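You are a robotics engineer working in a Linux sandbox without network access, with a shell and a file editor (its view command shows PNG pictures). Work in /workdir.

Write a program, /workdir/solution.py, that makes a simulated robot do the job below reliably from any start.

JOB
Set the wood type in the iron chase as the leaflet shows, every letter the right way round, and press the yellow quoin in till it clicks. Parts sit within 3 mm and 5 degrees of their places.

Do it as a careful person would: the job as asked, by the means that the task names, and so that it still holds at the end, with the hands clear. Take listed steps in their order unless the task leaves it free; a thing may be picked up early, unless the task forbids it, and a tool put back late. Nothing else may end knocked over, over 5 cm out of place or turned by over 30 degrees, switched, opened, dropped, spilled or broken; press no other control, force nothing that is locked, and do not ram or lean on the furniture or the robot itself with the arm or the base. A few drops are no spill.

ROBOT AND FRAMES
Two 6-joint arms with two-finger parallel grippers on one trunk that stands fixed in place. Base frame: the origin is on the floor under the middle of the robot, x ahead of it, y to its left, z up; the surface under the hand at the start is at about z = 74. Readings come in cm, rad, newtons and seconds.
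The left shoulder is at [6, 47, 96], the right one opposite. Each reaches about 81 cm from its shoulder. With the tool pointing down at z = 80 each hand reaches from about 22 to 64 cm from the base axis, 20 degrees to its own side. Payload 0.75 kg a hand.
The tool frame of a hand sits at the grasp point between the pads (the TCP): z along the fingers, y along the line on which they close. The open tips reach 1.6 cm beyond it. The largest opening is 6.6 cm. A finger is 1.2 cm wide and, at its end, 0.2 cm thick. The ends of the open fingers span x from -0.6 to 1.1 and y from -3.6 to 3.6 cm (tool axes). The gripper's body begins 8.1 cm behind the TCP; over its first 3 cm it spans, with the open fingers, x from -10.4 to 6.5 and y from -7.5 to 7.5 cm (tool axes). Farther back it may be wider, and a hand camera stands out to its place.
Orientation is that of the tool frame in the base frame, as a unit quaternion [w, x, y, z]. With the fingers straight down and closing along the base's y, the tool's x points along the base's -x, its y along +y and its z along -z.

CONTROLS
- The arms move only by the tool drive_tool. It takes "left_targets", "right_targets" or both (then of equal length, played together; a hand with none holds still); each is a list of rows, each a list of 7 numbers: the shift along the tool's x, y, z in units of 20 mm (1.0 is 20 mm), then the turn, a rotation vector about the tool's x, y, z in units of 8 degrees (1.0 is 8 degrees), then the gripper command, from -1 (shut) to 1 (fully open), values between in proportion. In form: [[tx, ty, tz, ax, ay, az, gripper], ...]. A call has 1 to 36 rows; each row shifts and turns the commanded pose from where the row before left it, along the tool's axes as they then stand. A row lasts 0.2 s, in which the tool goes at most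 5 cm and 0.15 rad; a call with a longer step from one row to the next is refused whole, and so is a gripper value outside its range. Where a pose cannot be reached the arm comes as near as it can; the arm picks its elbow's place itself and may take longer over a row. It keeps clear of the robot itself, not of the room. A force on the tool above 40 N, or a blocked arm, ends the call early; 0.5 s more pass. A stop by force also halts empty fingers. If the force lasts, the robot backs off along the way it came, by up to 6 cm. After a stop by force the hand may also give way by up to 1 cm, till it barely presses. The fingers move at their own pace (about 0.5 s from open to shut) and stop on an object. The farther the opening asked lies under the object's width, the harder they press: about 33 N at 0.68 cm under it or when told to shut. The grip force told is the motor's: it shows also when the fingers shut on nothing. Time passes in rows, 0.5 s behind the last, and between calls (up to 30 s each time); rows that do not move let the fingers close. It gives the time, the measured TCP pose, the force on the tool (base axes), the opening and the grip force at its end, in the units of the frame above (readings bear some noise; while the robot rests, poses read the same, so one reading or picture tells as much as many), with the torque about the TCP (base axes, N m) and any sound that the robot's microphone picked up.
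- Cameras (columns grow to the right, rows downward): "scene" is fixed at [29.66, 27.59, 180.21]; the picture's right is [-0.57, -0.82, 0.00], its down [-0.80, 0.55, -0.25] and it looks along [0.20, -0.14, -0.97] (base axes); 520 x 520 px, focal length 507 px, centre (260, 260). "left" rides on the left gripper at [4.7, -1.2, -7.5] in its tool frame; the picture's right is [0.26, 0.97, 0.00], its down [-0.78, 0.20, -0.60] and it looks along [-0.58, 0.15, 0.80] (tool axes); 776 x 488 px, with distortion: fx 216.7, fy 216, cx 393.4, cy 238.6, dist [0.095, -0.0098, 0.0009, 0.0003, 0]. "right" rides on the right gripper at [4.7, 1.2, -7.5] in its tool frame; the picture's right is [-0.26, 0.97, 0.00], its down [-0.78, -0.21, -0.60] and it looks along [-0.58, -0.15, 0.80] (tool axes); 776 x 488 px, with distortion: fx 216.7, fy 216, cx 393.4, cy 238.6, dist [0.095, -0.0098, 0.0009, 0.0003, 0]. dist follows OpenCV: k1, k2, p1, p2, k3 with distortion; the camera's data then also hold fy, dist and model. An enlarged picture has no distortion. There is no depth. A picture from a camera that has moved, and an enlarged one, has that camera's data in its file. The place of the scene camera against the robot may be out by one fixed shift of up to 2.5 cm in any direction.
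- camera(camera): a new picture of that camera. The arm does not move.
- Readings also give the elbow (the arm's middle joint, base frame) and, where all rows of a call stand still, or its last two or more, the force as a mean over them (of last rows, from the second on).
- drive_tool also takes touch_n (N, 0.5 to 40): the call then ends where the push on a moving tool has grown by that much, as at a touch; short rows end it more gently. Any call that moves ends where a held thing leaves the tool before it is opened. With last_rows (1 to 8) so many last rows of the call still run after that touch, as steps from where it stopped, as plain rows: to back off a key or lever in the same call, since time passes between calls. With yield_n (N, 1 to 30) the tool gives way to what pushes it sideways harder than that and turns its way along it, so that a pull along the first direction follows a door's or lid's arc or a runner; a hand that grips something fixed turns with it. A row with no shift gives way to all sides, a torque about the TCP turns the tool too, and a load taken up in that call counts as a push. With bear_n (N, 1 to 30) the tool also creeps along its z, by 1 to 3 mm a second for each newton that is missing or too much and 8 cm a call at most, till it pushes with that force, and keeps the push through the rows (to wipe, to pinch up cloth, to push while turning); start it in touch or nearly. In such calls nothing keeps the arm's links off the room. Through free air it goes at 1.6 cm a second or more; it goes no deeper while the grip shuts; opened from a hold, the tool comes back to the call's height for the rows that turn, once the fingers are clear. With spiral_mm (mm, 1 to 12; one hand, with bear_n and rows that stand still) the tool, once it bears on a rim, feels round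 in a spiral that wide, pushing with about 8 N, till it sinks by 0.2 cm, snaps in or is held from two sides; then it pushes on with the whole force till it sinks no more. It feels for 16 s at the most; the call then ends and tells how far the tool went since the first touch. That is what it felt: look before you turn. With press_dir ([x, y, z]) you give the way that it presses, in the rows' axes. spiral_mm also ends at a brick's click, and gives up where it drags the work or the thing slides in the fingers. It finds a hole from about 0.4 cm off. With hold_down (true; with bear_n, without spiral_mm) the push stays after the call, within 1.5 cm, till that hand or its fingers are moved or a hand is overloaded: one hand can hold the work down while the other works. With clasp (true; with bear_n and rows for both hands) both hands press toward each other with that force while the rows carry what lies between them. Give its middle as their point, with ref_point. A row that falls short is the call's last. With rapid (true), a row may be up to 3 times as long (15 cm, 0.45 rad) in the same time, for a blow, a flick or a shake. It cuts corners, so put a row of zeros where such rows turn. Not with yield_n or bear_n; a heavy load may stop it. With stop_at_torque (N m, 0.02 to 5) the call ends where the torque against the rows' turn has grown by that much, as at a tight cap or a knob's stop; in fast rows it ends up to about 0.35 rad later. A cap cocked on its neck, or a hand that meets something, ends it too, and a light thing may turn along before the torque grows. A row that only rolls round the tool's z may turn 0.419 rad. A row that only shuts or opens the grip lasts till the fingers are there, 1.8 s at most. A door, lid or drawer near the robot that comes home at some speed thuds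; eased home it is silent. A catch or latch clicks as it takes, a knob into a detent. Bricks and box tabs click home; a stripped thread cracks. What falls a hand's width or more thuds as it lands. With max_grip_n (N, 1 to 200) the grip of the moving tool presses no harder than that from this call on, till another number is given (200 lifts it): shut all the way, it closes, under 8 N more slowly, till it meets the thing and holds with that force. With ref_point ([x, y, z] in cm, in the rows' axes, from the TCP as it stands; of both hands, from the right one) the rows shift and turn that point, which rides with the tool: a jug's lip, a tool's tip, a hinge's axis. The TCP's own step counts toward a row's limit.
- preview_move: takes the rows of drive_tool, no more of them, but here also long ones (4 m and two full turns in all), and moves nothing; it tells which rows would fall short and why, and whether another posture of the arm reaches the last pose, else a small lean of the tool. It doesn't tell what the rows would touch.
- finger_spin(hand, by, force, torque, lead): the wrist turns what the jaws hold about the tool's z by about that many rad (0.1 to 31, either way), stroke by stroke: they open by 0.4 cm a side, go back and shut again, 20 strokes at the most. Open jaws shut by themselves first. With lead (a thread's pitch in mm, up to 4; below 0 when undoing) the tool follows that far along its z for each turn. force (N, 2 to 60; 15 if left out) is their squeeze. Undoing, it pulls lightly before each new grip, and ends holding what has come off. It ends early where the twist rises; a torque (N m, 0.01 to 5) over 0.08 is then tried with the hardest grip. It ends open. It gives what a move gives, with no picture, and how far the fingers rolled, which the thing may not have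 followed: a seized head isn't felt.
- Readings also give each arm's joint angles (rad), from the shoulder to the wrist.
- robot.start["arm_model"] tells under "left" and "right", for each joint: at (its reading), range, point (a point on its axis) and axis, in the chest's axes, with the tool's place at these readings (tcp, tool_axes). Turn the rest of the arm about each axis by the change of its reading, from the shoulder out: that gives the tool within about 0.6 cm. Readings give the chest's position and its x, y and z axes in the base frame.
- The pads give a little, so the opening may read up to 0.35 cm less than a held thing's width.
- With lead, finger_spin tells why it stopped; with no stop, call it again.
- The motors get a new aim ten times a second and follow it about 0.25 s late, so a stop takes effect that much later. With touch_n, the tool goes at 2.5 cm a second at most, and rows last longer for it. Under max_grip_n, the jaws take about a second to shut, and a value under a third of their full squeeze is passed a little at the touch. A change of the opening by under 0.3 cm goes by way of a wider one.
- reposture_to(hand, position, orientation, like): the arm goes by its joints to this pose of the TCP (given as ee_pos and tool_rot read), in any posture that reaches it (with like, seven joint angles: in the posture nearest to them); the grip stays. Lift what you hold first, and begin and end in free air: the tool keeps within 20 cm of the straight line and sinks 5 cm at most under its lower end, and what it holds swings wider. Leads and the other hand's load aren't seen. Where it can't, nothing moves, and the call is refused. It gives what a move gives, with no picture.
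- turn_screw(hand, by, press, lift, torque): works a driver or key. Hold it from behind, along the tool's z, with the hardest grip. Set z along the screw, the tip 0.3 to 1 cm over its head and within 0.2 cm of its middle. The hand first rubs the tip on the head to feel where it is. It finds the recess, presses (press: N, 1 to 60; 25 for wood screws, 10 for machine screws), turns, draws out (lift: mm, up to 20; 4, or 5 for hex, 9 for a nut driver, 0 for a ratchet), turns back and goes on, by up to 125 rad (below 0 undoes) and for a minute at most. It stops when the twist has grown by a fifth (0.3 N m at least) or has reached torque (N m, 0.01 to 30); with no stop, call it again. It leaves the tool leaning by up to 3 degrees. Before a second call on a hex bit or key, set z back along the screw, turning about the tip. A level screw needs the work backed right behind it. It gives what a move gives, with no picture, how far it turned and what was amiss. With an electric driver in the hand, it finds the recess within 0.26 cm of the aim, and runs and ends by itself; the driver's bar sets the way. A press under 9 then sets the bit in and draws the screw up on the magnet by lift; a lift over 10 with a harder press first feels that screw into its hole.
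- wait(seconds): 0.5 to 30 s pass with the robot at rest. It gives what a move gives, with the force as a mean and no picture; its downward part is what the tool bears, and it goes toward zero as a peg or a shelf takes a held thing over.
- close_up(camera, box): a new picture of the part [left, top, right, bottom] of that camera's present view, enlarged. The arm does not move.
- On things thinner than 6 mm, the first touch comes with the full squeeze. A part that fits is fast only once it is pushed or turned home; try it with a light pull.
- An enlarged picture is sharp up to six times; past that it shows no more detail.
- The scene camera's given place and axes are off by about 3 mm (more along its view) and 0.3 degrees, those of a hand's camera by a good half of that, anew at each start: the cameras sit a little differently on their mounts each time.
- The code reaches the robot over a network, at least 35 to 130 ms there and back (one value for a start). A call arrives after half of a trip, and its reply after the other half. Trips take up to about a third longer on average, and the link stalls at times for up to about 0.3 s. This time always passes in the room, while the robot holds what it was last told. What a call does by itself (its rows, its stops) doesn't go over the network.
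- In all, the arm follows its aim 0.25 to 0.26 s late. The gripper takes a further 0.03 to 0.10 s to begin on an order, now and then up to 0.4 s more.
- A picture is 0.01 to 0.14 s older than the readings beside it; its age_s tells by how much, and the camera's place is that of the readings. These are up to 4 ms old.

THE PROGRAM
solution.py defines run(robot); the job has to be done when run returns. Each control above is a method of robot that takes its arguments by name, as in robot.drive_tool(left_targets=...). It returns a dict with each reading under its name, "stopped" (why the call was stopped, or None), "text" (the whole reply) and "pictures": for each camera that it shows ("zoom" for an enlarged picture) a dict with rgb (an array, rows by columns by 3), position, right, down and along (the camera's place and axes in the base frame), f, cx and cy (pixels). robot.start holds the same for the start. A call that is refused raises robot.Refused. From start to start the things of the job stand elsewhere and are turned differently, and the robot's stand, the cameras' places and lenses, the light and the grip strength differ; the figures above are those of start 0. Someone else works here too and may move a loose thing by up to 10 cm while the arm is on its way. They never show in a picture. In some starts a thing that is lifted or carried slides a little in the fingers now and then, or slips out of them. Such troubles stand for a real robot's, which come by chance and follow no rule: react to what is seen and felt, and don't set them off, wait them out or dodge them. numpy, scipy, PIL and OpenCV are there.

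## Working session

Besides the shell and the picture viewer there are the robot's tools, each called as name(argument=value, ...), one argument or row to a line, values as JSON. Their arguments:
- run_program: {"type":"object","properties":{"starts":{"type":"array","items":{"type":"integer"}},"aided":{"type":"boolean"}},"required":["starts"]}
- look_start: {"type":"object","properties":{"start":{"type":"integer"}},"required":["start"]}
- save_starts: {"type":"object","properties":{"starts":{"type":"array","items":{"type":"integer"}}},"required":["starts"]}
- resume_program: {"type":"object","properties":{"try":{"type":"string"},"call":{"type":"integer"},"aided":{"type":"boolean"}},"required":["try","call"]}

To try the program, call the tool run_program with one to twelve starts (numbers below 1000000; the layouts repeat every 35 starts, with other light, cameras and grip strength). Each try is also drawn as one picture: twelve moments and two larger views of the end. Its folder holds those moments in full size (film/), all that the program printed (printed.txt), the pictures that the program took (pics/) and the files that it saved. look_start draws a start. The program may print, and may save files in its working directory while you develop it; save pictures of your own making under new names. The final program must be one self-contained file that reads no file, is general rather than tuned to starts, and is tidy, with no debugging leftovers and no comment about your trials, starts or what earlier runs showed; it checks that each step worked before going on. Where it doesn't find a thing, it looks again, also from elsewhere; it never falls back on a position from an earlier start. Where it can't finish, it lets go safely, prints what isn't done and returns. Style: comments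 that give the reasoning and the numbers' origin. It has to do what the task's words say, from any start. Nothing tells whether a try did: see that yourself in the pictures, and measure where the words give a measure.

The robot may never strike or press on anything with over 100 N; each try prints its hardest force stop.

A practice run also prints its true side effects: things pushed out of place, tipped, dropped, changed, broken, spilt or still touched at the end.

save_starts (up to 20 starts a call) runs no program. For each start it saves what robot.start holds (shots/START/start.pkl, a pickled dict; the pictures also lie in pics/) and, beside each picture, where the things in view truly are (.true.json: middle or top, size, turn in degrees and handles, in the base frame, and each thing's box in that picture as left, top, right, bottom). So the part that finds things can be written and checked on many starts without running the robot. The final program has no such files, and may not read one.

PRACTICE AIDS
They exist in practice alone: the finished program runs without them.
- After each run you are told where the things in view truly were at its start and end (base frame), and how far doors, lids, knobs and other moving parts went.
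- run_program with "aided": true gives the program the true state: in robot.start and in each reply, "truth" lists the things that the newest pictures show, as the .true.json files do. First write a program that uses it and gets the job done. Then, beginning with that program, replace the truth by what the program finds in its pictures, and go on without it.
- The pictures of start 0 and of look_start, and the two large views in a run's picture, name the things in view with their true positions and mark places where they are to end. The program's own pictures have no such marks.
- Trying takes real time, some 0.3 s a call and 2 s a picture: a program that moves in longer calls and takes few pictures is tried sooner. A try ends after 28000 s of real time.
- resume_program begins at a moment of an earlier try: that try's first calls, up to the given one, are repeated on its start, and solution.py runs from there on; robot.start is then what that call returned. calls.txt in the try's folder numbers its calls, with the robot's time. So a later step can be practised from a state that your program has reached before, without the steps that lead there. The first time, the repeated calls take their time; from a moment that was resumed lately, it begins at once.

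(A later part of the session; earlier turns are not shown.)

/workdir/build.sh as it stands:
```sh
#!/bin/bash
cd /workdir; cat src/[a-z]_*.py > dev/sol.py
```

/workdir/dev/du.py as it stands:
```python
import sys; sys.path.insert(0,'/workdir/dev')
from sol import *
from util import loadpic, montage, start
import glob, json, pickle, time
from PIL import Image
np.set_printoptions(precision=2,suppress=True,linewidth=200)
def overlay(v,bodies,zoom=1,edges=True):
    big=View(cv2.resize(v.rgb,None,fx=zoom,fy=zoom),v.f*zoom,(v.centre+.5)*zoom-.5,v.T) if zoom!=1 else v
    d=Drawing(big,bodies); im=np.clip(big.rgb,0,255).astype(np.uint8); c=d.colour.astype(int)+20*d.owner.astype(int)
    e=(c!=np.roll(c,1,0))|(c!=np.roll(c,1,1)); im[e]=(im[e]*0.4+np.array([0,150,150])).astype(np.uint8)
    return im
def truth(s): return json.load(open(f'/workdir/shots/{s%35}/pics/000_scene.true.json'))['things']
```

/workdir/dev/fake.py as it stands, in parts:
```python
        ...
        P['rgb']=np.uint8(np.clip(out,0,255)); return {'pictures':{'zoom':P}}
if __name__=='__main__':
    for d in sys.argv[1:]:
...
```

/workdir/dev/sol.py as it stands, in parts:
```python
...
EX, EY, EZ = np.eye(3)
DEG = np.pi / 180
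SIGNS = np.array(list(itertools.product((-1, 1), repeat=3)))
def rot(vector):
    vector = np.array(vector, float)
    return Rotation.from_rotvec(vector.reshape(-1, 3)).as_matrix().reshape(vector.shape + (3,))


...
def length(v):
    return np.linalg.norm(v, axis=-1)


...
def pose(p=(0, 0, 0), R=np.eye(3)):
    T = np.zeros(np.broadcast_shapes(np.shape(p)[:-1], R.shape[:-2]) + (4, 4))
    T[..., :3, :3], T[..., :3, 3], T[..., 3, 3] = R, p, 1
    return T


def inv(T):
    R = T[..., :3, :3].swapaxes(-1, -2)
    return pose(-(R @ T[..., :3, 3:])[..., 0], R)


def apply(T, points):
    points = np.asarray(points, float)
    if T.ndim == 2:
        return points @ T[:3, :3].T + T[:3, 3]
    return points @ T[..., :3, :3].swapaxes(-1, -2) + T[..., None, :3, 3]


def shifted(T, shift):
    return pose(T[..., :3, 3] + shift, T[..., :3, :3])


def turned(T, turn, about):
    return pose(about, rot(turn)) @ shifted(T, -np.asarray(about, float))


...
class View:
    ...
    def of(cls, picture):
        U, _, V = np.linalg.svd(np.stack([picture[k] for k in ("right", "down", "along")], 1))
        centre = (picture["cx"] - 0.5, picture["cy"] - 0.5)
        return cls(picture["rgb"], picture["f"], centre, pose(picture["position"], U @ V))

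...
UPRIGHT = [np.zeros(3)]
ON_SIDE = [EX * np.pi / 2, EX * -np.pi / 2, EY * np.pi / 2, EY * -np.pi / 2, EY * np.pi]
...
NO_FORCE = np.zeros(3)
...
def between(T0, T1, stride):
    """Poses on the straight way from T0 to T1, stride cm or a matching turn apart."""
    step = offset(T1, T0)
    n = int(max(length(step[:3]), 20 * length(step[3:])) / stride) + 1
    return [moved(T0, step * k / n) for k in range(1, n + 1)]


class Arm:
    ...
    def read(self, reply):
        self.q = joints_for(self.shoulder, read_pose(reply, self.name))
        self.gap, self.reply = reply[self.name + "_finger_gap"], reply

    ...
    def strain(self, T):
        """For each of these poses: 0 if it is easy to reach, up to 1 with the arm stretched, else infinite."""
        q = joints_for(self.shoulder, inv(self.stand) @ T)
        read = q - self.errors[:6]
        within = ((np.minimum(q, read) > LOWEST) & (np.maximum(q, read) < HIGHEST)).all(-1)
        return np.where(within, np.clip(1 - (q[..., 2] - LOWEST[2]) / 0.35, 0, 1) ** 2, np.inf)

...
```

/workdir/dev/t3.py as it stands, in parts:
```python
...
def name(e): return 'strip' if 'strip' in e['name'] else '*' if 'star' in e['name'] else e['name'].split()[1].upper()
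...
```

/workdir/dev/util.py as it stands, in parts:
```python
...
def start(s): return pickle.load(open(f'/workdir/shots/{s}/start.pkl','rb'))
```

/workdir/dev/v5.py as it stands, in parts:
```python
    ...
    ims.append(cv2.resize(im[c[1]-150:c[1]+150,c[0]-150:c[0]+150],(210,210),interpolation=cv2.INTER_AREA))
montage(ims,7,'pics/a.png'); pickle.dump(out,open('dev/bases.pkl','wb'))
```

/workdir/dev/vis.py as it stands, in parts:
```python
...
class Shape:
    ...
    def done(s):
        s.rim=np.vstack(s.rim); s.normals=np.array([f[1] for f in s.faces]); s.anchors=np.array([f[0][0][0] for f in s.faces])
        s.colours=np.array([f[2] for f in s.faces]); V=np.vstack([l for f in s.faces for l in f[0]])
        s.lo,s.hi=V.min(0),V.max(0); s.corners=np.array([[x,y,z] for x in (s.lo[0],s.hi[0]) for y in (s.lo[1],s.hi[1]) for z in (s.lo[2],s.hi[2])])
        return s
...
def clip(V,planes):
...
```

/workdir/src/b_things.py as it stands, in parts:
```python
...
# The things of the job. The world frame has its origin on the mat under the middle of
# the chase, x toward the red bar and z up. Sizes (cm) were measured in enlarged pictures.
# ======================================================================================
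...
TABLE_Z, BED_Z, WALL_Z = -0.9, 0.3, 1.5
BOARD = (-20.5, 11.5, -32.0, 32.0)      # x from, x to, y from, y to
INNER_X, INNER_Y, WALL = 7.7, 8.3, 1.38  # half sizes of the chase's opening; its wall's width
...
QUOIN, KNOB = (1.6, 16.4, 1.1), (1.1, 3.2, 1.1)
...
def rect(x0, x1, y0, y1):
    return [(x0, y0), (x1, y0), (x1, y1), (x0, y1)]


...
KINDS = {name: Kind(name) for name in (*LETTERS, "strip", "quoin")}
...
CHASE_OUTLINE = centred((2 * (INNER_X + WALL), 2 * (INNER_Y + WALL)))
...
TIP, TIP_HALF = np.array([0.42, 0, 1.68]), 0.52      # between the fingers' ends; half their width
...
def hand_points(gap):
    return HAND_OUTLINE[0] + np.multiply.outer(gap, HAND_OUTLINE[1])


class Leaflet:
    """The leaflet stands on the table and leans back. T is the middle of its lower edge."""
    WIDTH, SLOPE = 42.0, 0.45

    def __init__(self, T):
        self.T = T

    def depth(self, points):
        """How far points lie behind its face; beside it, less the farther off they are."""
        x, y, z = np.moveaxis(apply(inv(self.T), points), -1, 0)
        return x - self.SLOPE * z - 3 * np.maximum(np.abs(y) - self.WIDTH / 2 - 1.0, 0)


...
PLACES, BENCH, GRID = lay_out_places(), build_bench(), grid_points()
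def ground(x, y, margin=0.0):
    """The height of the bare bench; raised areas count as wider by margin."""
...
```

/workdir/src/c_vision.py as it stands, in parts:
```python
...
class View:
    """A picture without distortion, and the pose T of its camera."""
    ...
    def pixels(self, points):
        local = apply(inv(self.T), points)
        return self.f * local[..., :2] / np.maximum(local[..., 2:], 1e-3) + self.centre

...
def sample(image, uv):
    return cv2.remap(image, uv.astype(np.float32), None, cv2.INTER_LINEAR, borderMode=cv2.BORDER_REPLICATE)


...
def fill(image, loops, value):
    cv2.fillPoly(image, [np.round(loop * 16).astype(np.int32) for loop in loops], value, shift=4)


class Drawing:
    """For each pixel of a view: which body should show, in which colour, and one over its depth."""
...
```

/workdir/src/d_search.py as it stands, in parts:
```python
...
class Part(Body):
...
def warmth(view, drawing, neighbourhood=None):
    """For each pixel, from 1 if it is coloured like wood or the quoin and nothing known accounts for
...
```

View /workdir/pics/a.png

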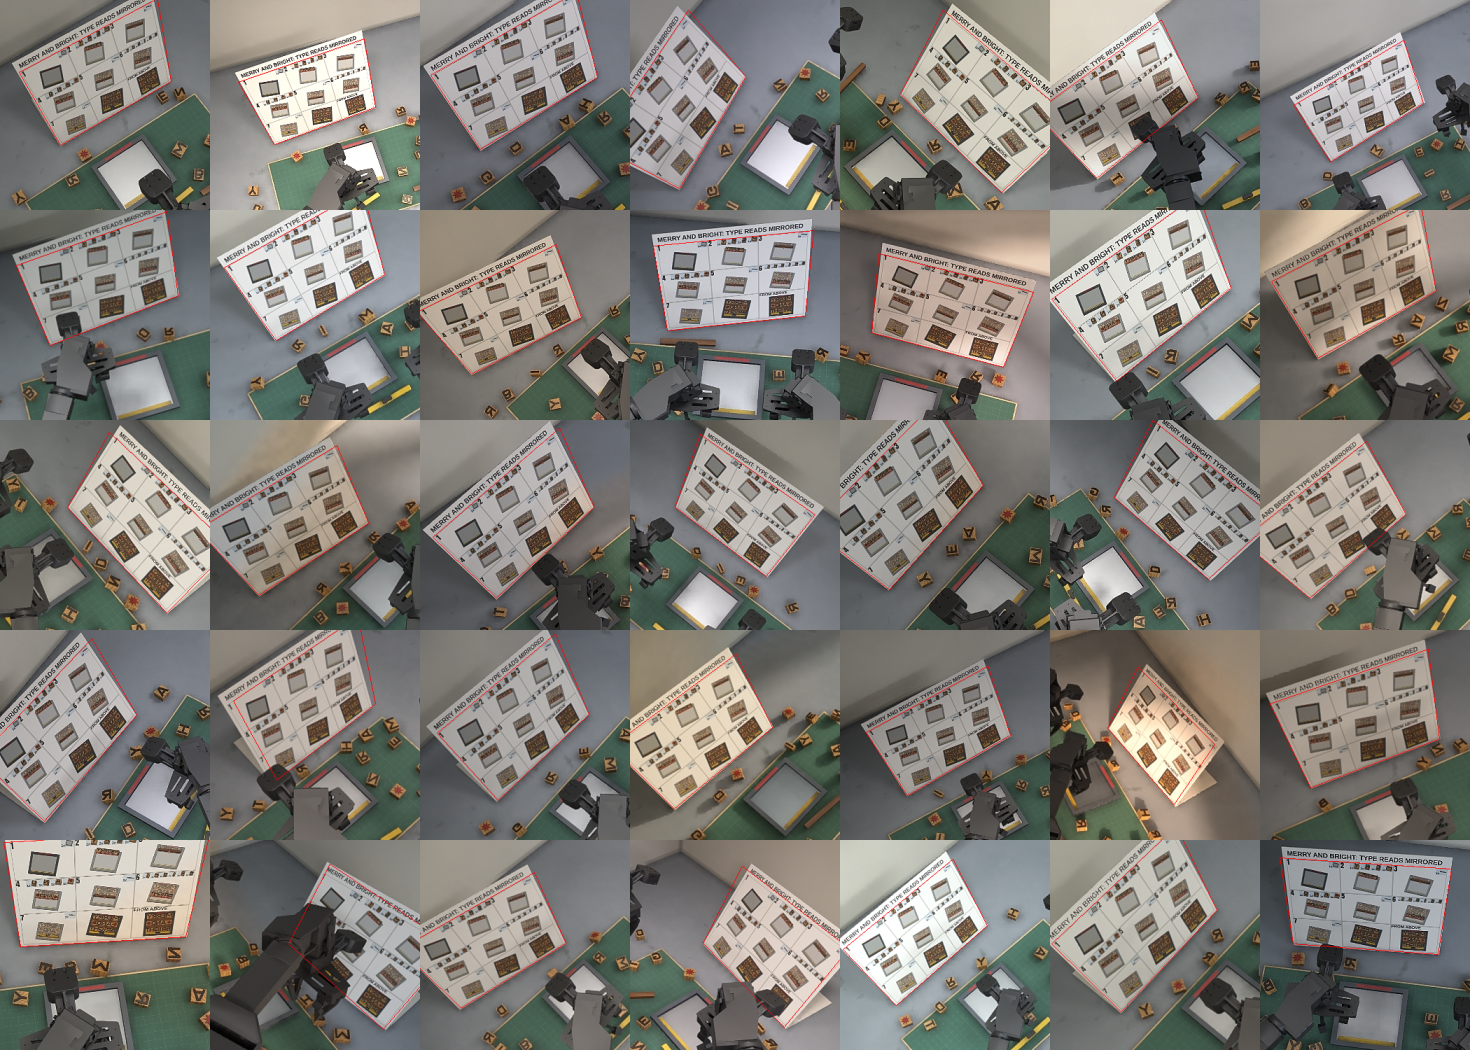

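```bash
cd /workdir; sed -i 's/WIDTH, SLOPE = 42.0, 0.45/WIDTH, SLOPE = 42.0, 0.4/' src/b_things.py; cat > src/h_planner.py <<'E'

# ======================================================================================
# Choosing grasps. The far corners of the table and of the chase are reached only with the
# hand leaning toward its shoulder, and a hand can lean only about the line on which it
# closes. Where no one grasp serves both ends, the part is put down in between.
# Costs are in rough units of risk; what can't be done costs infinitely much.
# ======================================================================================

REGRASP = 3.0
SPARE = 0.5         # between a part and each open finger
LET_GO = 0.12       # a part is released this far above the ground, the scatter of the arm's height


class Relief:
    """The height of everything on the table. The hand comes and goes vertically, so it is clear
    all the way if it is above this at its lowest."""
    CELL, CORNER = 0.1, np.array([-45.0, -80.0])
    MARGINS = ((1, 0.0), (4, 0.08), (7, 0.2))       # cells sideways and cm upward
    COSTS = np.array([np.inf, 3.0, 0.8, 0.0])       # by the number of margins kept

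    def __init__(self, parts, leaflet):
        heights = np.full((900, 1600), TABLE_Z, np.float32)
        pieces = [(rect(*BOARD), 0), (CHASE_OUTLINE, WALL_Z), (rect(-INNER_X, INNER_X, -INNER_Y, INNER_Y), BED_Z)]
        boxes = [apply(part.T, middle + SIGNS * half) for part in parts for middle, half in part.kind.boxes]
        pieces += sorted(((box[:, :2], box[:, 2].max()) for box in boxes), key=lambda piece: piece[1])
        for outline, top in pieces:
            fill(heights, [cv2.convexHull(np.float32((outline - self.CORNER) / self.CELL)[:, ::-1].copy())], float(top))
        self.maps = [cv2.dilate(heights, cv2.getStructuringElement(cv2.MORPH_ELLIPSE, (2 * n + 1,) * 2)) + up
                     for n, up in self.MARGINS]
        self.leaflet = leaflet

    def heights(self, points, margin):
        cells = np.clip(((points[..., :2] - self.CORNER) / self.CELL + 0.5).astype(int), 0, (899, 1599))
        return self.maps[margin][cells[..., 0], cells[..., 1]]

    def cost(self, points):
        depth = self.leaflet.depth(points).max(-1)
        return self.COSTS[sum((points[..., 2] > self.heights(points, k)).all(-1) & (depth < -0.3 - 0.5 * k)
                              for k in range(3))]


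def holds_for(kind):
    """Ways to hold a part: tool poses in its frame, the widths held, and their costs."""
    holds = []
    middle, half = kind.boxes[-1 if kind.name == "quoin" else 0]
    # The lowest that a fingertip may come, above the part's bottom. On a block it has to pass over the
    # chase's wall or a strip. The quoin fills its gap, so it can only be held by the knob.
    lowest = {"strip": 0.35, "quoin": QUOIN[2] + 0.3}.get(kind.name, WALL_Z - BED_Z) - kind.half[2]
    for axis, sign in itertools.product(np.nonzero(half < 2.5)[0], (1, -1)):
        closing, across = np.eye(3)[axis], np.eye(3)[1 - axis % 2]
        room = half @ across - 0.75
        choices = []
        if axis < 2:
            shifts = [0] + [s * way for s in ((2.5, 5.0) if room > 5 else (room,) if room > 0.4 else ()) for way in (1, -1)]
            for lean, shift in itertools.product((-50, -44, -37, -30, -20, -10, 0, 10, 20, 30, 37, 44, 50), shifts):
                height = lowest + TIP_HALF * abs(np.sin(lean * DEG))
                if abs(lean) < 40 or abs(shift) < 2:
                    choices.append((lean, height * EZ + shift * across, 0.9 * abs(shift) / max(room, 0.1)))
        if not kind.long or axis == 2:
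            # Held in its middle, a block can be turned over from one face to the next.
            choices += [(lean, middle, 1.0 + 2 * (axis == 2)) for lean in range(-180, 180, 15)]
        for lean, point, cost in choices:
            z = rot(closing * lean * DEG) @ (EX if axis == 2 else -EZ)
            T = pose(point, np.c_[np.cross(sign * closing, z), sign * closing, z]) @ pose(-TIP)
            holds.append((T, 2 * half[axis], cost))
    return [np.array(column) for column in zip(*holds)]


HOLDS = {kind: holds_for(kind) for kind in KINDS.values()}


def effort(arm, tools, gaps, relief):
    """The cost of each of a stack of tool poses, with the fingers that far apart."""
    costs, gaps = np.full(tools.shape[:-2], np.inf), np.broadcast_to(gaps, tools.shape[:-2])
    use = tools[..., 2, 2] < -0.55
    costs[use] = 2.0 * arm.strain(tools[use]) + 3.0 * (1 + tools[use][:, 2, 2])
    use = np.isfinite(costs)
    if use.any():
        points = hand_points(gaps[use]) @ tools[use][:, :3, :3].swapaxes(1, 2) + tools[use][:, None, :3, 3]
        costs[use] += relief.cost(points)
    return costs


def handling(arm, tools, widths, relief):
    """The cost of closing on, or letting go of, a part at these tool poses."""
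    costs = effort(arm, tools, widths + 2 * SPARE, relief)
    use = np.isfinite(costs)
    shut = effort(arm, tools[use], np.broadcast_to(widths, use.shape)[use] + 0.3, relief)
    costs[use] += np.where(np.isfinite(shut + arm.strain(shifted(tools[use], 4 * EZ))), 0, np.inf)
    return costs


def resting_places(kind, relief, faces, in_chase):
    """Poses in which a part could be put down in the open, with any of these faces up."""
    spots = [(x, y, 0) for x in np.arange(-17.5, 9, 1.5) for y in np.arange(-28.5, 29, 1.5)]
    spots = np.array([(x, y, ground(x, y)) for x, y, _ in spots if ground(x, y) == 0 or in_chase and ground(x, y) == BED_Z])
    spots = spots[np.argsort(length(spots - (-12, 0, 0)), kind="stable")]
    outline = np.array([(x, y, 0) for x in (-1, 0, 1) for y in np.linspace(-1, 1, 15 if kind.long else 3)])
    outline = outline * (kind.half + 0.3 if kind.long else max(kind.half))
    poses = []
    for spin in rot(np.outer(np.arange(0, 360 / (2 if kind.name == "strip" else 1), 30) * DEG, EZ)):
        heights = relief.heights(spots[:, None] + outline @ spin.T, 2)
        free = spots[np.abs(heights - spots[:, 2:] - Relief.MARGINS[2][1]).max(1) < 0.05]
        for _ in range(24 if len(faces) == 1 else 10):
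            if len(free):
                for R in spin @ faces:
                    poses.append(pose(free[0] + EZ * (LET_GO - (kind.corners @ R.T)[:, 2].min()), R))
                free = free[length(free - free[0]) > (5 if len(faces) == 1 else 9)]
    return np.array(poses).reshape(-1, 4, 4)


class Berth:
    """The ways to bring a part to its place. side (1 or -1) is the way along y that its row is packed.
    A way lists the part's poses with the force on the way to each; the fingers open at the last."""

    def __init__(self, place, side, relief):
        self.place, self.side, self.relief = place, side, relief
        kind, self.ways, costs = place.kind, [], []
        home = shifted(place.T, (0, 0.1 * side, 0))
        if kind.name == "quoin":
            options = [(0, 0, 0, 0)]
        elif kind.long:
            # A finger has to fit between the strip and the row before it; the strip is pushed home after.
            options = [(back, tilt, LET_GO, 1.5 * (back - 1.5) + tilt / 5) for back in (1.5, 2.0, 2.5) for tilt in (0, 10)]
        else:
            # Out of reach otherwise, a block is tipped back a little, or left short and pushed home.
            options = [(back, tilt, lift, (2.5 + back) * (back > 0) + tilt / 4 + 6 * (lift - LET_GO))
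                       for back in (0, 1.0, 1.7, 2.4) for tilt in (0, 8, 15) for lift in (LET_GO, 0.35, 0.6)]
        for back, tilt, lift, cost in options:
            T = shifted(home, (-back, 0, lift))
            way = self.way_in(turned(T, -tilt * DEG * EY, apply(T, kind.half * (-1, 0, -1))), back == 0)
            for like in kind.likes if way else ():
                self.ways.append([(T @ pose(R=like), force) for T, force in way])
                costs.append(cost)
        self.costs = np.array(costs)

    def is_free(self, T):
        half = self.place.kind.half
        bottom = [(x, y, -1) for x in np.linspace(-1, 1, 5) for y in np.linspace(-1, 1, 25 if half[1] > 5 else 7)]
        points = apply(T, bottom * half)
        return (points[:, 2] > self.relief.heights(points, 1)).all()

    def way_in(self, T, snug):
        """There are only 2 mm to spare in the chase, less than the arm's scatter, so a part comes down
        well clear and is then pressed against what it is to lie beside."""
        kind, along = self.place.kind, self.side * EY
        ahead, aside = 1.5 * EX * snug, 1.5 * along
        if kind.name == "quoin":
            # Its low end dips in first. Row 3 stands above the wall, so the quoin can be laid against that.
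            tipped = shifted(turned(T, -self.side * 5 * DEG * EX, T[:3, 3]), 0.75 * EZ - 0.5 * along)
            above = shifted(T, (WALL_Z - BED_Z + 0.35) * EZ - 0.5 * along)
            return [(shifted(above, -0.6 * EX), NO_FORCE), (shifted(above, 0.15 * EX), 1.5 * ahead),
                    (shifted(tipped, 0.15 * EX + 0.55 * EZ), ahead), (shifted(tipped, 0.15 * EX + 0.55 * EZ + 0.5 * along), ahead + aside),
                    (shifted(T, 0.15 * EX + 0.4 * EZ), 0.6 * (ahead + aside))]
        if kind.long:
            tipped = shifted(turned(T, -self.side * 6 * DEG * EX, T[:3, 3]), 1.05 * EZ)
            return [(shifted(tipped, -0.6 * along), NO_FORCE), (tipped, aside), (T, 0.7 * aside)]
        shifts = sorted(itertools.product((0.5, 0.75, 1.0), (0.5, 0.75, 1.0, 1.3)), key=sum)
        for dx, dy in shifts:
            entry = shifted(T, -dx * EX * snug - dy * along + 0.1 * EZ)
            if self.is_free(entry):
                return [(entry, NO_FORCE), (T, ahead + aside)]
        # The last block of a row starts above the wall and slides down along its neighbour.
        rise = WALL_Z + 0.4 - apply(T, kind.corners)[:, 2].min()
        for dy in (0.5, 0.75, 1.0, 1.3, 1.7):
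            short = shifted(T, -0.45 * EX * snug)
            entry = shifted(short, rise * EZ - dy * along)
            if self.is_free(entry):
                return [(entry, NO_FORCE), (shifted(short, rise * EZ), 1.3 * aside), (short, aside), (T, ahead + 0.5 * aside)]
        return None

    def efforts(self, arm, holds, widths):
        """The cost of each way (rows) with each hold (columns)."""
        if not self.ways:
            return np.full((1, len(holds)), np.inf)
        first, last = (np.array([way[k][0] for way in self.ways])[:, None] @ holds for k in (0, -1))
        costs = handling(arm, last, widths, self.relief) + self.costs[:, None]
        use = np.isfinite(costs)
        costs[use] += 0.5 * effort(arm, first[use], np.broadcast_to(widths, use.shape)[use], self.relief)
        return costs


class Route:
    """The cheapest chain of grasps that takes a part to a berth or, with none, just out of the way."""

    def __init__(self, arms, part, relief, berth=None):
        self.arms, self.part, self.relief, self.berth = arms, part, relief, berth
        self.holds, self.widths, self.hold_costs = HOLDS[part.kind]
        self.rests, self.to_come = np.zeros((0, 4, 4)), np.zeros(0)
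        self.onward = np.full((len(arms), len(self.holds)), np.inf)      # what is left to pay with each hold
        if berth:
            self.onward = np.array([berth.efforts(arm, self.holds, self.widths).min(0) for arm in arms])
        if self.first_grasp()[0] > self.onward.min() + REGRASP + 0.5 or not berth:
            self.add_rests()

    def add_rests(self):
        faces = rot(UPRIGHT + (ON_SIDE[:4] if self.part.T[2, 2] < 0.7 else []))
        self.rests = resting_places(self.part.kind, self.relief, faces, self.berth is not None)
        if not len(self.rests):
            return
        costs = np.array([handling(arm, self.rests[:, None] @ self.holds, self.widths, self.relief) for arm in self.arms])
        detour = 0.03 * (length(self.rests[:, :3, 3] - self.part.middle) + length(self.rests[:, :3, 3]))
        for _ in range(3):
            self.to_come = detour + (REGRASP + (costs + self.onward[:, None] + self.hold_costs).min((0, 2))
                                     if self.berth else 2 * (1 - self.rests[:, 2, 2]) + 9 * near_chase(self.rests))
            self.onward = np.minimum(self.onward, (costs + self.to_come[:, None]).min(1))

    def first_grasp(self):
        """The cost, arm and number of the best hold for the part as it lies now."""
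        tools = self.part.T @ self.holds
        costs = np.array([handling(arm, tools, self.widths, self.relief) + 0.5 * arm.parked for arm in self.arms])
        costs += self.hold_costs + self.onward
        which, hold = np.unravel_index(costs.argmin(), costs.shape)
        return costs.min(), self.arms[which], hold


def near_chase(poses):
    return (np.abs(poses[..., :2, 3]) < (INNER_X + 6, INNER_Y + 9)).all(-1)
E
./build.sh; cat > dev/p1.py <<'E'
from hooks import *
bases=pickle.load(open('dev/bases.pkl','rb'))
class R: pass
def setup(s):
    r=R(); r.start=start(s); arms=[Arm(r,'left'),Arm(r,'right')]; b,eye,LT=bases[s]; th=truth(s)
    # correct the camera shift with the strips that lie at their usual place
    v=View.of(r.start['pictures']['scene']); v.T=eye; parts=[]
    for t in th:
        n=t['name']; k=KINDS['*' if 'star' in n else 'strip' if 'strip' in n else n.split()[1].upper()]
        c=np.array(t['centre'],float); c[2]-=0.15*(not k.long)
        parts.append(Part(k,pose(c,rot(EZ*(t['yaw']+90)*DEG))))
    best=None
    w=warmth(v,Drawing(v,[BENCH])); w=cv2.GaussianBlur(np.clip(w,0,1),(0,0),4)
    for dx in np.arange(-3,3.1,.25):
        for dy in np.arange(-3,3.1,.25):
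            B=shifted(b,(dx,dy,0)); sc=sample(w,v.pixels(apply(B,[p.middle for p in parts]))[None]).sum()
            if best is None or sc>best[0]: best=(sc,B)
    for a in arms: a.base=best[1]
    for p in parts:
        p.T=best[1]@p.T; p.T[2,3]=max(p.T[2,3],ground(*p.middle[:2])+p.kind.half[2])
    return arms,parts,Leaflet(LT)
if __name__=='__main__':
  for s in map(int,sys.argv[1:]):
    t0=time.time(); arms,parts,leaf=setup(s); side=-1 if inv(arms[0].base)[1,3]>0 else 1; out=[]; done=[]
    for pl in sorted(PLACES,key=lambda p:(p.step,-side*p.T[1,3])):
        c=[p for p in parts if p.kind is pl.kind]
        if not c: c=[Part(pl.kind,pose((-16.5,0,pl.kind.half[2])))]; parts.append(c[0])
        res=[]
        for p in c:
            rel=Relief([q for q in parts if q is not p]+done,leaf); B=Berth(pl,side,rel); r=Route(arms,p,rel,B); cost,arm,h=r.first_grasp()
            e=min(B.efforts(a,r.holds,r.widths).min() for a in arms); direct=B.efforts(arm,r.holds[h:h+1],r.widths[h:h+1]).min()
            res.append((cost,p,e,direct>r.onward[arms.index(arm),h]+1e-6))
        cost,p,e,re=min(res,key=lambda x:x[0]); parts.remove(p); done.append(Part(pl.kind,shifted(pl.T,(0,.1*side,0))))
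        out.append('%s%s%.0f/%.0f'%(pl.kind.name[:2],'+' if re else ':',cost,e))
    print(s,inv(arms[0].base)[:2,3].round(0),' '.join(out),'%.0fs'%(time.time()-t0),flush=True)
E
export OMP_NUM_THREADS=1; (python3 dev/p1.py 0 1 2 3 > /tmp/o1 2>&1 & python3 dev/p1.py 4 5 6 20 >/tmp/o2 2>&1; wait); cat /tmp/o1 /tmp/o2
```

```text
0 [53. 10.] M:4/2 E:inf/2 R:2/1 R+5/1 Y+5/1 st:2/2 *:2/1 A+6/1 N+7/1 D:1/1 *:4/1 st:2/2 B:3/1 R+5/1 I:1/1 G:1/1 H:1/1 T:1/1 qu:1/1 51s
1 [48.  6.] M:2/2 E+6/1 R+5/1 R+5/1 Y:1/1 st:2/2 *:1/1 A:2/1 N:3/1 D:1/1 *:1/1 st:2/2 B:1/1 R:inf/1 I:1/1 G:1/1 H:1/1 T:1/1 qu:1/1 54s
2 [48.  5.] M:2/2 E:4/1 R:1/1 R+5/1 Y:1/1 st:2/2 *:1/1 A+8/1 N:3/1 D:2/1 *:1/1 st:2/2 B:1/1 R:1/1 I:1/1 G:1/1 H:1/1 T:1/1 qu:1/1 48s
3 [48.  6.] M:2/2 E:2/1 R:1/1 R:2/1 Y:1/1 st:2/2 *:1/1 A+5/1 N:3/1 D:1/1 *:1/1 st:2/2 B:1/1 R:1/1 I:1/1 G:1/1 H:1/1 T:1/1 qu:1/1 40s
4 [48.  6.] M:3/2 E:2/1 R:1/1 R:3/1 Y+6/1 st:2/2 *:1/1 A:2/1 N:1/1 D:1/1 *:1/1 st:2/2 B:1/1 R+8/1 I:1/1 G:1/1 H:1/1 T:1/1 qu:1/1 42s
5 [48. 15.] M+5/1 E+5/1 R:1/1 R+5/1 Y+5/1 st:2/2 *:1/1 A+5/1 N+6/1 D:1/1 *:1/1 st:3/2 B:1/1 R:3/1 I:1/1 G:1/1 H:1/1 T:1/1 qu:1/1 59s
6 [43. -9.] Y:1/1 R:1/1 R:1/1 E:1/1 M:1/1 st:2/2 *:1/1 D+5/1 N:1/1 A:1/1 *+5/1 st:2/2 T:1/1 H:1/1 G:1/1 I:1/1 R:3/1 B+5/1 qu:1/1 51s
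20 [43.  0.] M:1/1 E:1/1 R:1/1 R:2/1 Y+5/1 st:2/2 *:1/1 A:1/1 N:1/1 D:1/1 *:1/1 st:2/2 B:1/1 R:1/1 I:1/1 G:1/1 H:1/1 T:1/1 qu:1/1 41s
```

```bash
cd /workdir; python3 - <<'E'
def sub(f,a,b):
    s=open(f).read(); assert s.count(a)==1,(f,a,s.count(a)); open(f,'w').write(s.replace(a,b))
f='src/h_planner.py'
s=open(f).read()
a=s.index('    def heights(self, points, margin):'); b=s.index('def holds_for')
s=s[:a]+'''    def cells(self, points):
        rows, columns = (((points[..., k] - self.CORNER[k]) / self.CELL + 0.5).astype(np.int32) for k in (0, 1))
        return np.clip(rows, 0, 899) * 1600 + np.clip(columns, 0, 1599)

    def heights(self, points, margin):
        return self.maps[margin].take(self.cells(points))

    def cost(self, points):
        """For each of a stack of outlines."""
        depth = np.full(len(points), -np.inf)
        near = self.leaflet.depth(points[:, 0]) > -20
        depth[near] = self.leaflet.depth(points[near]).max(-1)
        cells = self.cells(points)
        return self.COSTS[sum((points[..., 2] > heights.take(cells)).all(-1) & (depth < -0.3 - 0.5 * k)
                              for k, heights in enumerate(self.maps))]


'''+s[b:]
a=s.index('def effort(arm'); b=s.index('def resting_places')
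s=s[:a]+'''def posture(arm, tools):
    """The cost of reaching each of a stack of tool poses, and of rising from it."""
    costs, use = np.full(tools.shape[:-2], np.inf), tools[..., 2, 2] < -0.55
    tools = tools[use]
    costs[use] = arm.strain(tools) + arm.strain(shifted(tools, 3.5 * EZ)) + 3.0 * (1 + tools[:, 2, 2])
    return costs


def crowding(tools, gaps, relief, costs):
    """Adds to costs that of the hand's nearness to things, with the fingers that far apart."""
    costs, use = costs.copy(), np.isfinite(costs)
    tools, points = np.float32(tools[use]), np.float32(hand_points(np.broadcast_to(gaps, use.shape)[use]))
    costs[use] += relief.cost(apply(tools, points))
    return costs


def handling(arm, tools, widths, relief, costs=0):
    """Adds to costs that of closing on, or letting go of, a part at these tool poses."""
    costs = crowding(tools, widths + 2 * SPARE, relief, costs + posture(arm, tools))
    return np.where(np.isfinite(crowding(tools, widths + 0.3, relief, costs)), costs, np.inf)


'''+s[b:]
a=s.index('    def efforts(self, arm, holds, widths):'); b=s.index('class Route')
s=s[:a]+'''    def best_ways(self, arm, holds, widths):
        """For each hold, the cost and the number of its best way."""
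        best, which = np.full(len(holds), np.inf), np.zeros(len(holds), int)
        for k in np.argsort(self.costs):
            use = np.nonzero((best > self.costs[k] + 1) & (best.min() > self.costs[k] - REGRASP))[0]
            first, last = (self.ways[k][n][0] @ holds[use] for n in (0, -1))
            costs = handling(arm, last, widths[use], self.relief, self.costs[k])
            costs += 0.4 * crowding(first, widths[use], self.relief, posture(arm, first) + costs) - 0.4 * np.minimum(costs, 1e6)
            which[use[costs < best[use]]] = k
            best[use] = np.minimum(best[use], costs)
        return best, which


'''+s[b:]
s=s.replace('''            costs += 0.4 * crowding(first, widths[use], self.relief, posture(arm, first) + costs) - 0.4 * np.minimum(costs, 1e6)
''','''            costs = (2 * costs + crowding(first, widths[use], self.relief, posture(arm, first) + self.costs[k])) / 3
''')
s=s.replace('berth.efforts(arm, self.holds, self.widths).min(0)','berth.best_ways(arm, self.holds, self.widths)[0]')
s=s.replace('''        costs = np.array([handling(arm, self.rests[:, None] @ self.holds, self.widths, self.relief) for arm in self.arms])
''','''        # Off-centre holds are left out of this search, which would be slow with them.
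        tools, allowed = self.rests[:, None] @ self.holds, np.where(self.hold_costs % 1 == 0, 0, np.inf)
        costs = np.array([handling(arm, tools, self.widths, self.relief, allowed) for arm in self.arms])
''')
open(f,'w').write(s)
sub('dev/p1.py',"e=min(B.efforts(a,r.holds,r.widths).min() for a in arms); direct=B.efforts(arm,r.holds[h:h+1],r.widths[h:h+1]).min()","e=0; direct=B.best_ways(arm,r.holds[h:h+1],r.widths[h:h+1])[0][0]; e=direct if np.isfinite(direct) else 0")
E
./build.sh; export OMP_NUM_THREADS=1; python3 -m cProfile -s tottime dev/p1.py 0 | head -24 | cut -c1-170
```

```text
0 [53. 10.] M:3/3 E:inf/2 R:1/1 R+5/0 Y+5/9 st:2/2 *:1/1 A+5/0 N+6/0 D:1/1 *:4/2 st:2/1 B:2/1 R:5/5 I:1/1 G:1/1 H:1/1 T:1/1 qu:1/1 18s
         7857745 function calls (7842604 primitive calls) in 20.629 seconds

   Ordered by: internal time

   ncalls  tottime  percall  cumtime  percall filename:lineno(function)
    14942    1.686    0.000    5.673    0.000 sol.py:895(joints_for)
    39804    1.437    0.000    1.661    0.000 sol.py:44(apply)
    34370    0.788    0.000    2.578    0.000 numeric.py:1556(cross)
   251967    0.780    0.000    1.219    0.000 numeric.py:1420(normalize_axis_tuple)
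    14940    0.772    0.000    7.647    0.001 sol.py:998(strain)
       73    0.713    0.010    0.713    0.010 {dilate}
    45048    0.662    0.000    1.368    0.000 sol.py:1410(<genexpr>)
   141935    0.568    0.000    0.568    0.000 {method 'reduce' of 'numpy.ufunc' objects}
    37024    0.548    0.000    0.548    0.000 {method 'take' of 'numpy.ndarray' objects}
    44829    0.542    0.000    0.612    0.000 shape_base.py:380(stack)
   125635    0.539    0.000    1.985    0.000 numeric.py:1482(moveaxis)
    11262    0.512    0.000    1.014    0.000 sol.py:301(hand_points)
    43497    0.507    0.000    0.640    0.000 sol.py:1398(<genexpr>)
    11262    0.502    0.000    0.502    0.000 {method 'outer' of 'numpy.ufunc' objects}
    81174    0.490    0.000    1.095    0.000 sol.py:33(pose)
    73825    0.483    0.000    0.603    0.000 _methods.py:98(_clip)
    70313    0.456    0.000    0.834    0.000 _linalg.py:2623(norm)
    11262    0.434    0.000    7.538    0.001 sol.py:1452(crowding)
```

```bash
cd /workdir; export OMP_NUM_THREADS=1; sed -i "s|out.append('%s%s%.0f/%.0f'%(pl.kind.name\[:2\],'+' if re else ':',cost,e))|out+=['%s%s%.0f/%.0f'%(pl.kind.name[:2],'+' if re else ':',cost,0 if re else e)+('(%.0f,%.0f,y%.0f)'%(*p.middle[:2],rotvec(p.T[:3,:3])[2]/DEG) if cost>8 else '')] if cost>4 else []|" dev/p1.py; (python3 dev/p1.py $(seq 0 17) > /tmp/o1 2>&1 & python3 dev/p1.py $(seq 18 34) >/tmp/o2 2>&1; wait); cat /tmp/o1 /tmp/o2
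```

```text
0 [53. 10.] E:inf/2(16,-22,y178) R+5/0 Y+5/0 A+5/0 N+6/0 R:5/5 14s
1 [48.  6.] E+5/0 R+5/0 R+5/0 R:inf/2(13,-7,y10) 14s
2 [48.  5.] R+5/0 A:inf/2(13,-11,y171) 12s
3 [48.  6.] A+5/0 11s
4 [48.  6.] Y+5/0 R:inf/2(15,-2,y-108) 11s
5 [48. 15.] M+5/0 E+5/0 R+5/0 Y+5/0 A+5/0 N+6/0 15s
6 [43. -9.] D+5/0 *+5/0 B+5/0 13s
7 [43. 15.] E+5/0 N+5/0 R+5/0 13s
8 [48.  5.] R+5/0 I:inf/2(16,2,y178) 11s
9 [48.  5.] E:5/4 R+5/0 R+5/0 13s
10 [48.  5.] M+5/0 R+5/0 st+inf/0(13,14,y-177) R+5/0 13s
11 [48. -5.] Y+5/0 E+5/0 10s
12 [48. 10.] M+5/0 E+5/0 R+4/0 N:4/3 *+5/0 R+5/0 15s
13 [43.  6.] R+4/0 A+5/0 R+5/0 12s
14 [43.  1.]  7s
15 [48.  5.] E:5/4 R+5/0 Y+5/0 R:inf/2(14,-9,y90) 11s
16 [43. 20.] M+5/0 E+5/0 9s
17 [48.  5.] E:inf/2(14,-5,y109) R+5/0 *+5/0 R+6/0 12s
18 [48. 15.] M+4/0 E+5/0 R+5/0 A+6/0 *+5/0 13s
19 [48.  6.] E+5/0 R+5/0 A:4/4 D:4/3 12s
20 [43.  0.] Y+5/0 8s
21 [48. 16.] E+5/0 A+6/0 R+5/0 12s
22 [48.  5.] R+5/0 A+5/0 12s
23 [48. -5.] E+5/0 *:5/5 G+5/0 R:inf/2(16,1,y103) 12s
24 [48.  6.] E+5/0 R+5/0 Y+5/0 D:4/3 *:6/5 I+5/0 16s
25 [48. 15.] Y+5/0 A+5/0 N+5/0 11s
26 [43.  1.]  8s
27 [48.  6.] E:4/3 R+5/0 Y+5/0 11s
28 [48. 15.] M+5/0 A+5/0 N:inf/2(15,-23,y-99) 10s
29 [43. -9.] D+5/0 R+5/0 11s
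30 [48.  5.] R+5/0 10s
31 [48. 16.] R+5/0 A+5/0 R:inf/3(12,-18,y-9) I:inf/2(15,-12,y-97) 13s
32 [48.  1.] E:5/4 R:5/4 Y+6/0 R+6/0 12s
33 [43.  0.] Y+4/0 9s
34 [48. 16.] M+5/0 E+5/0 A+5/0 N+5/0 10s
```

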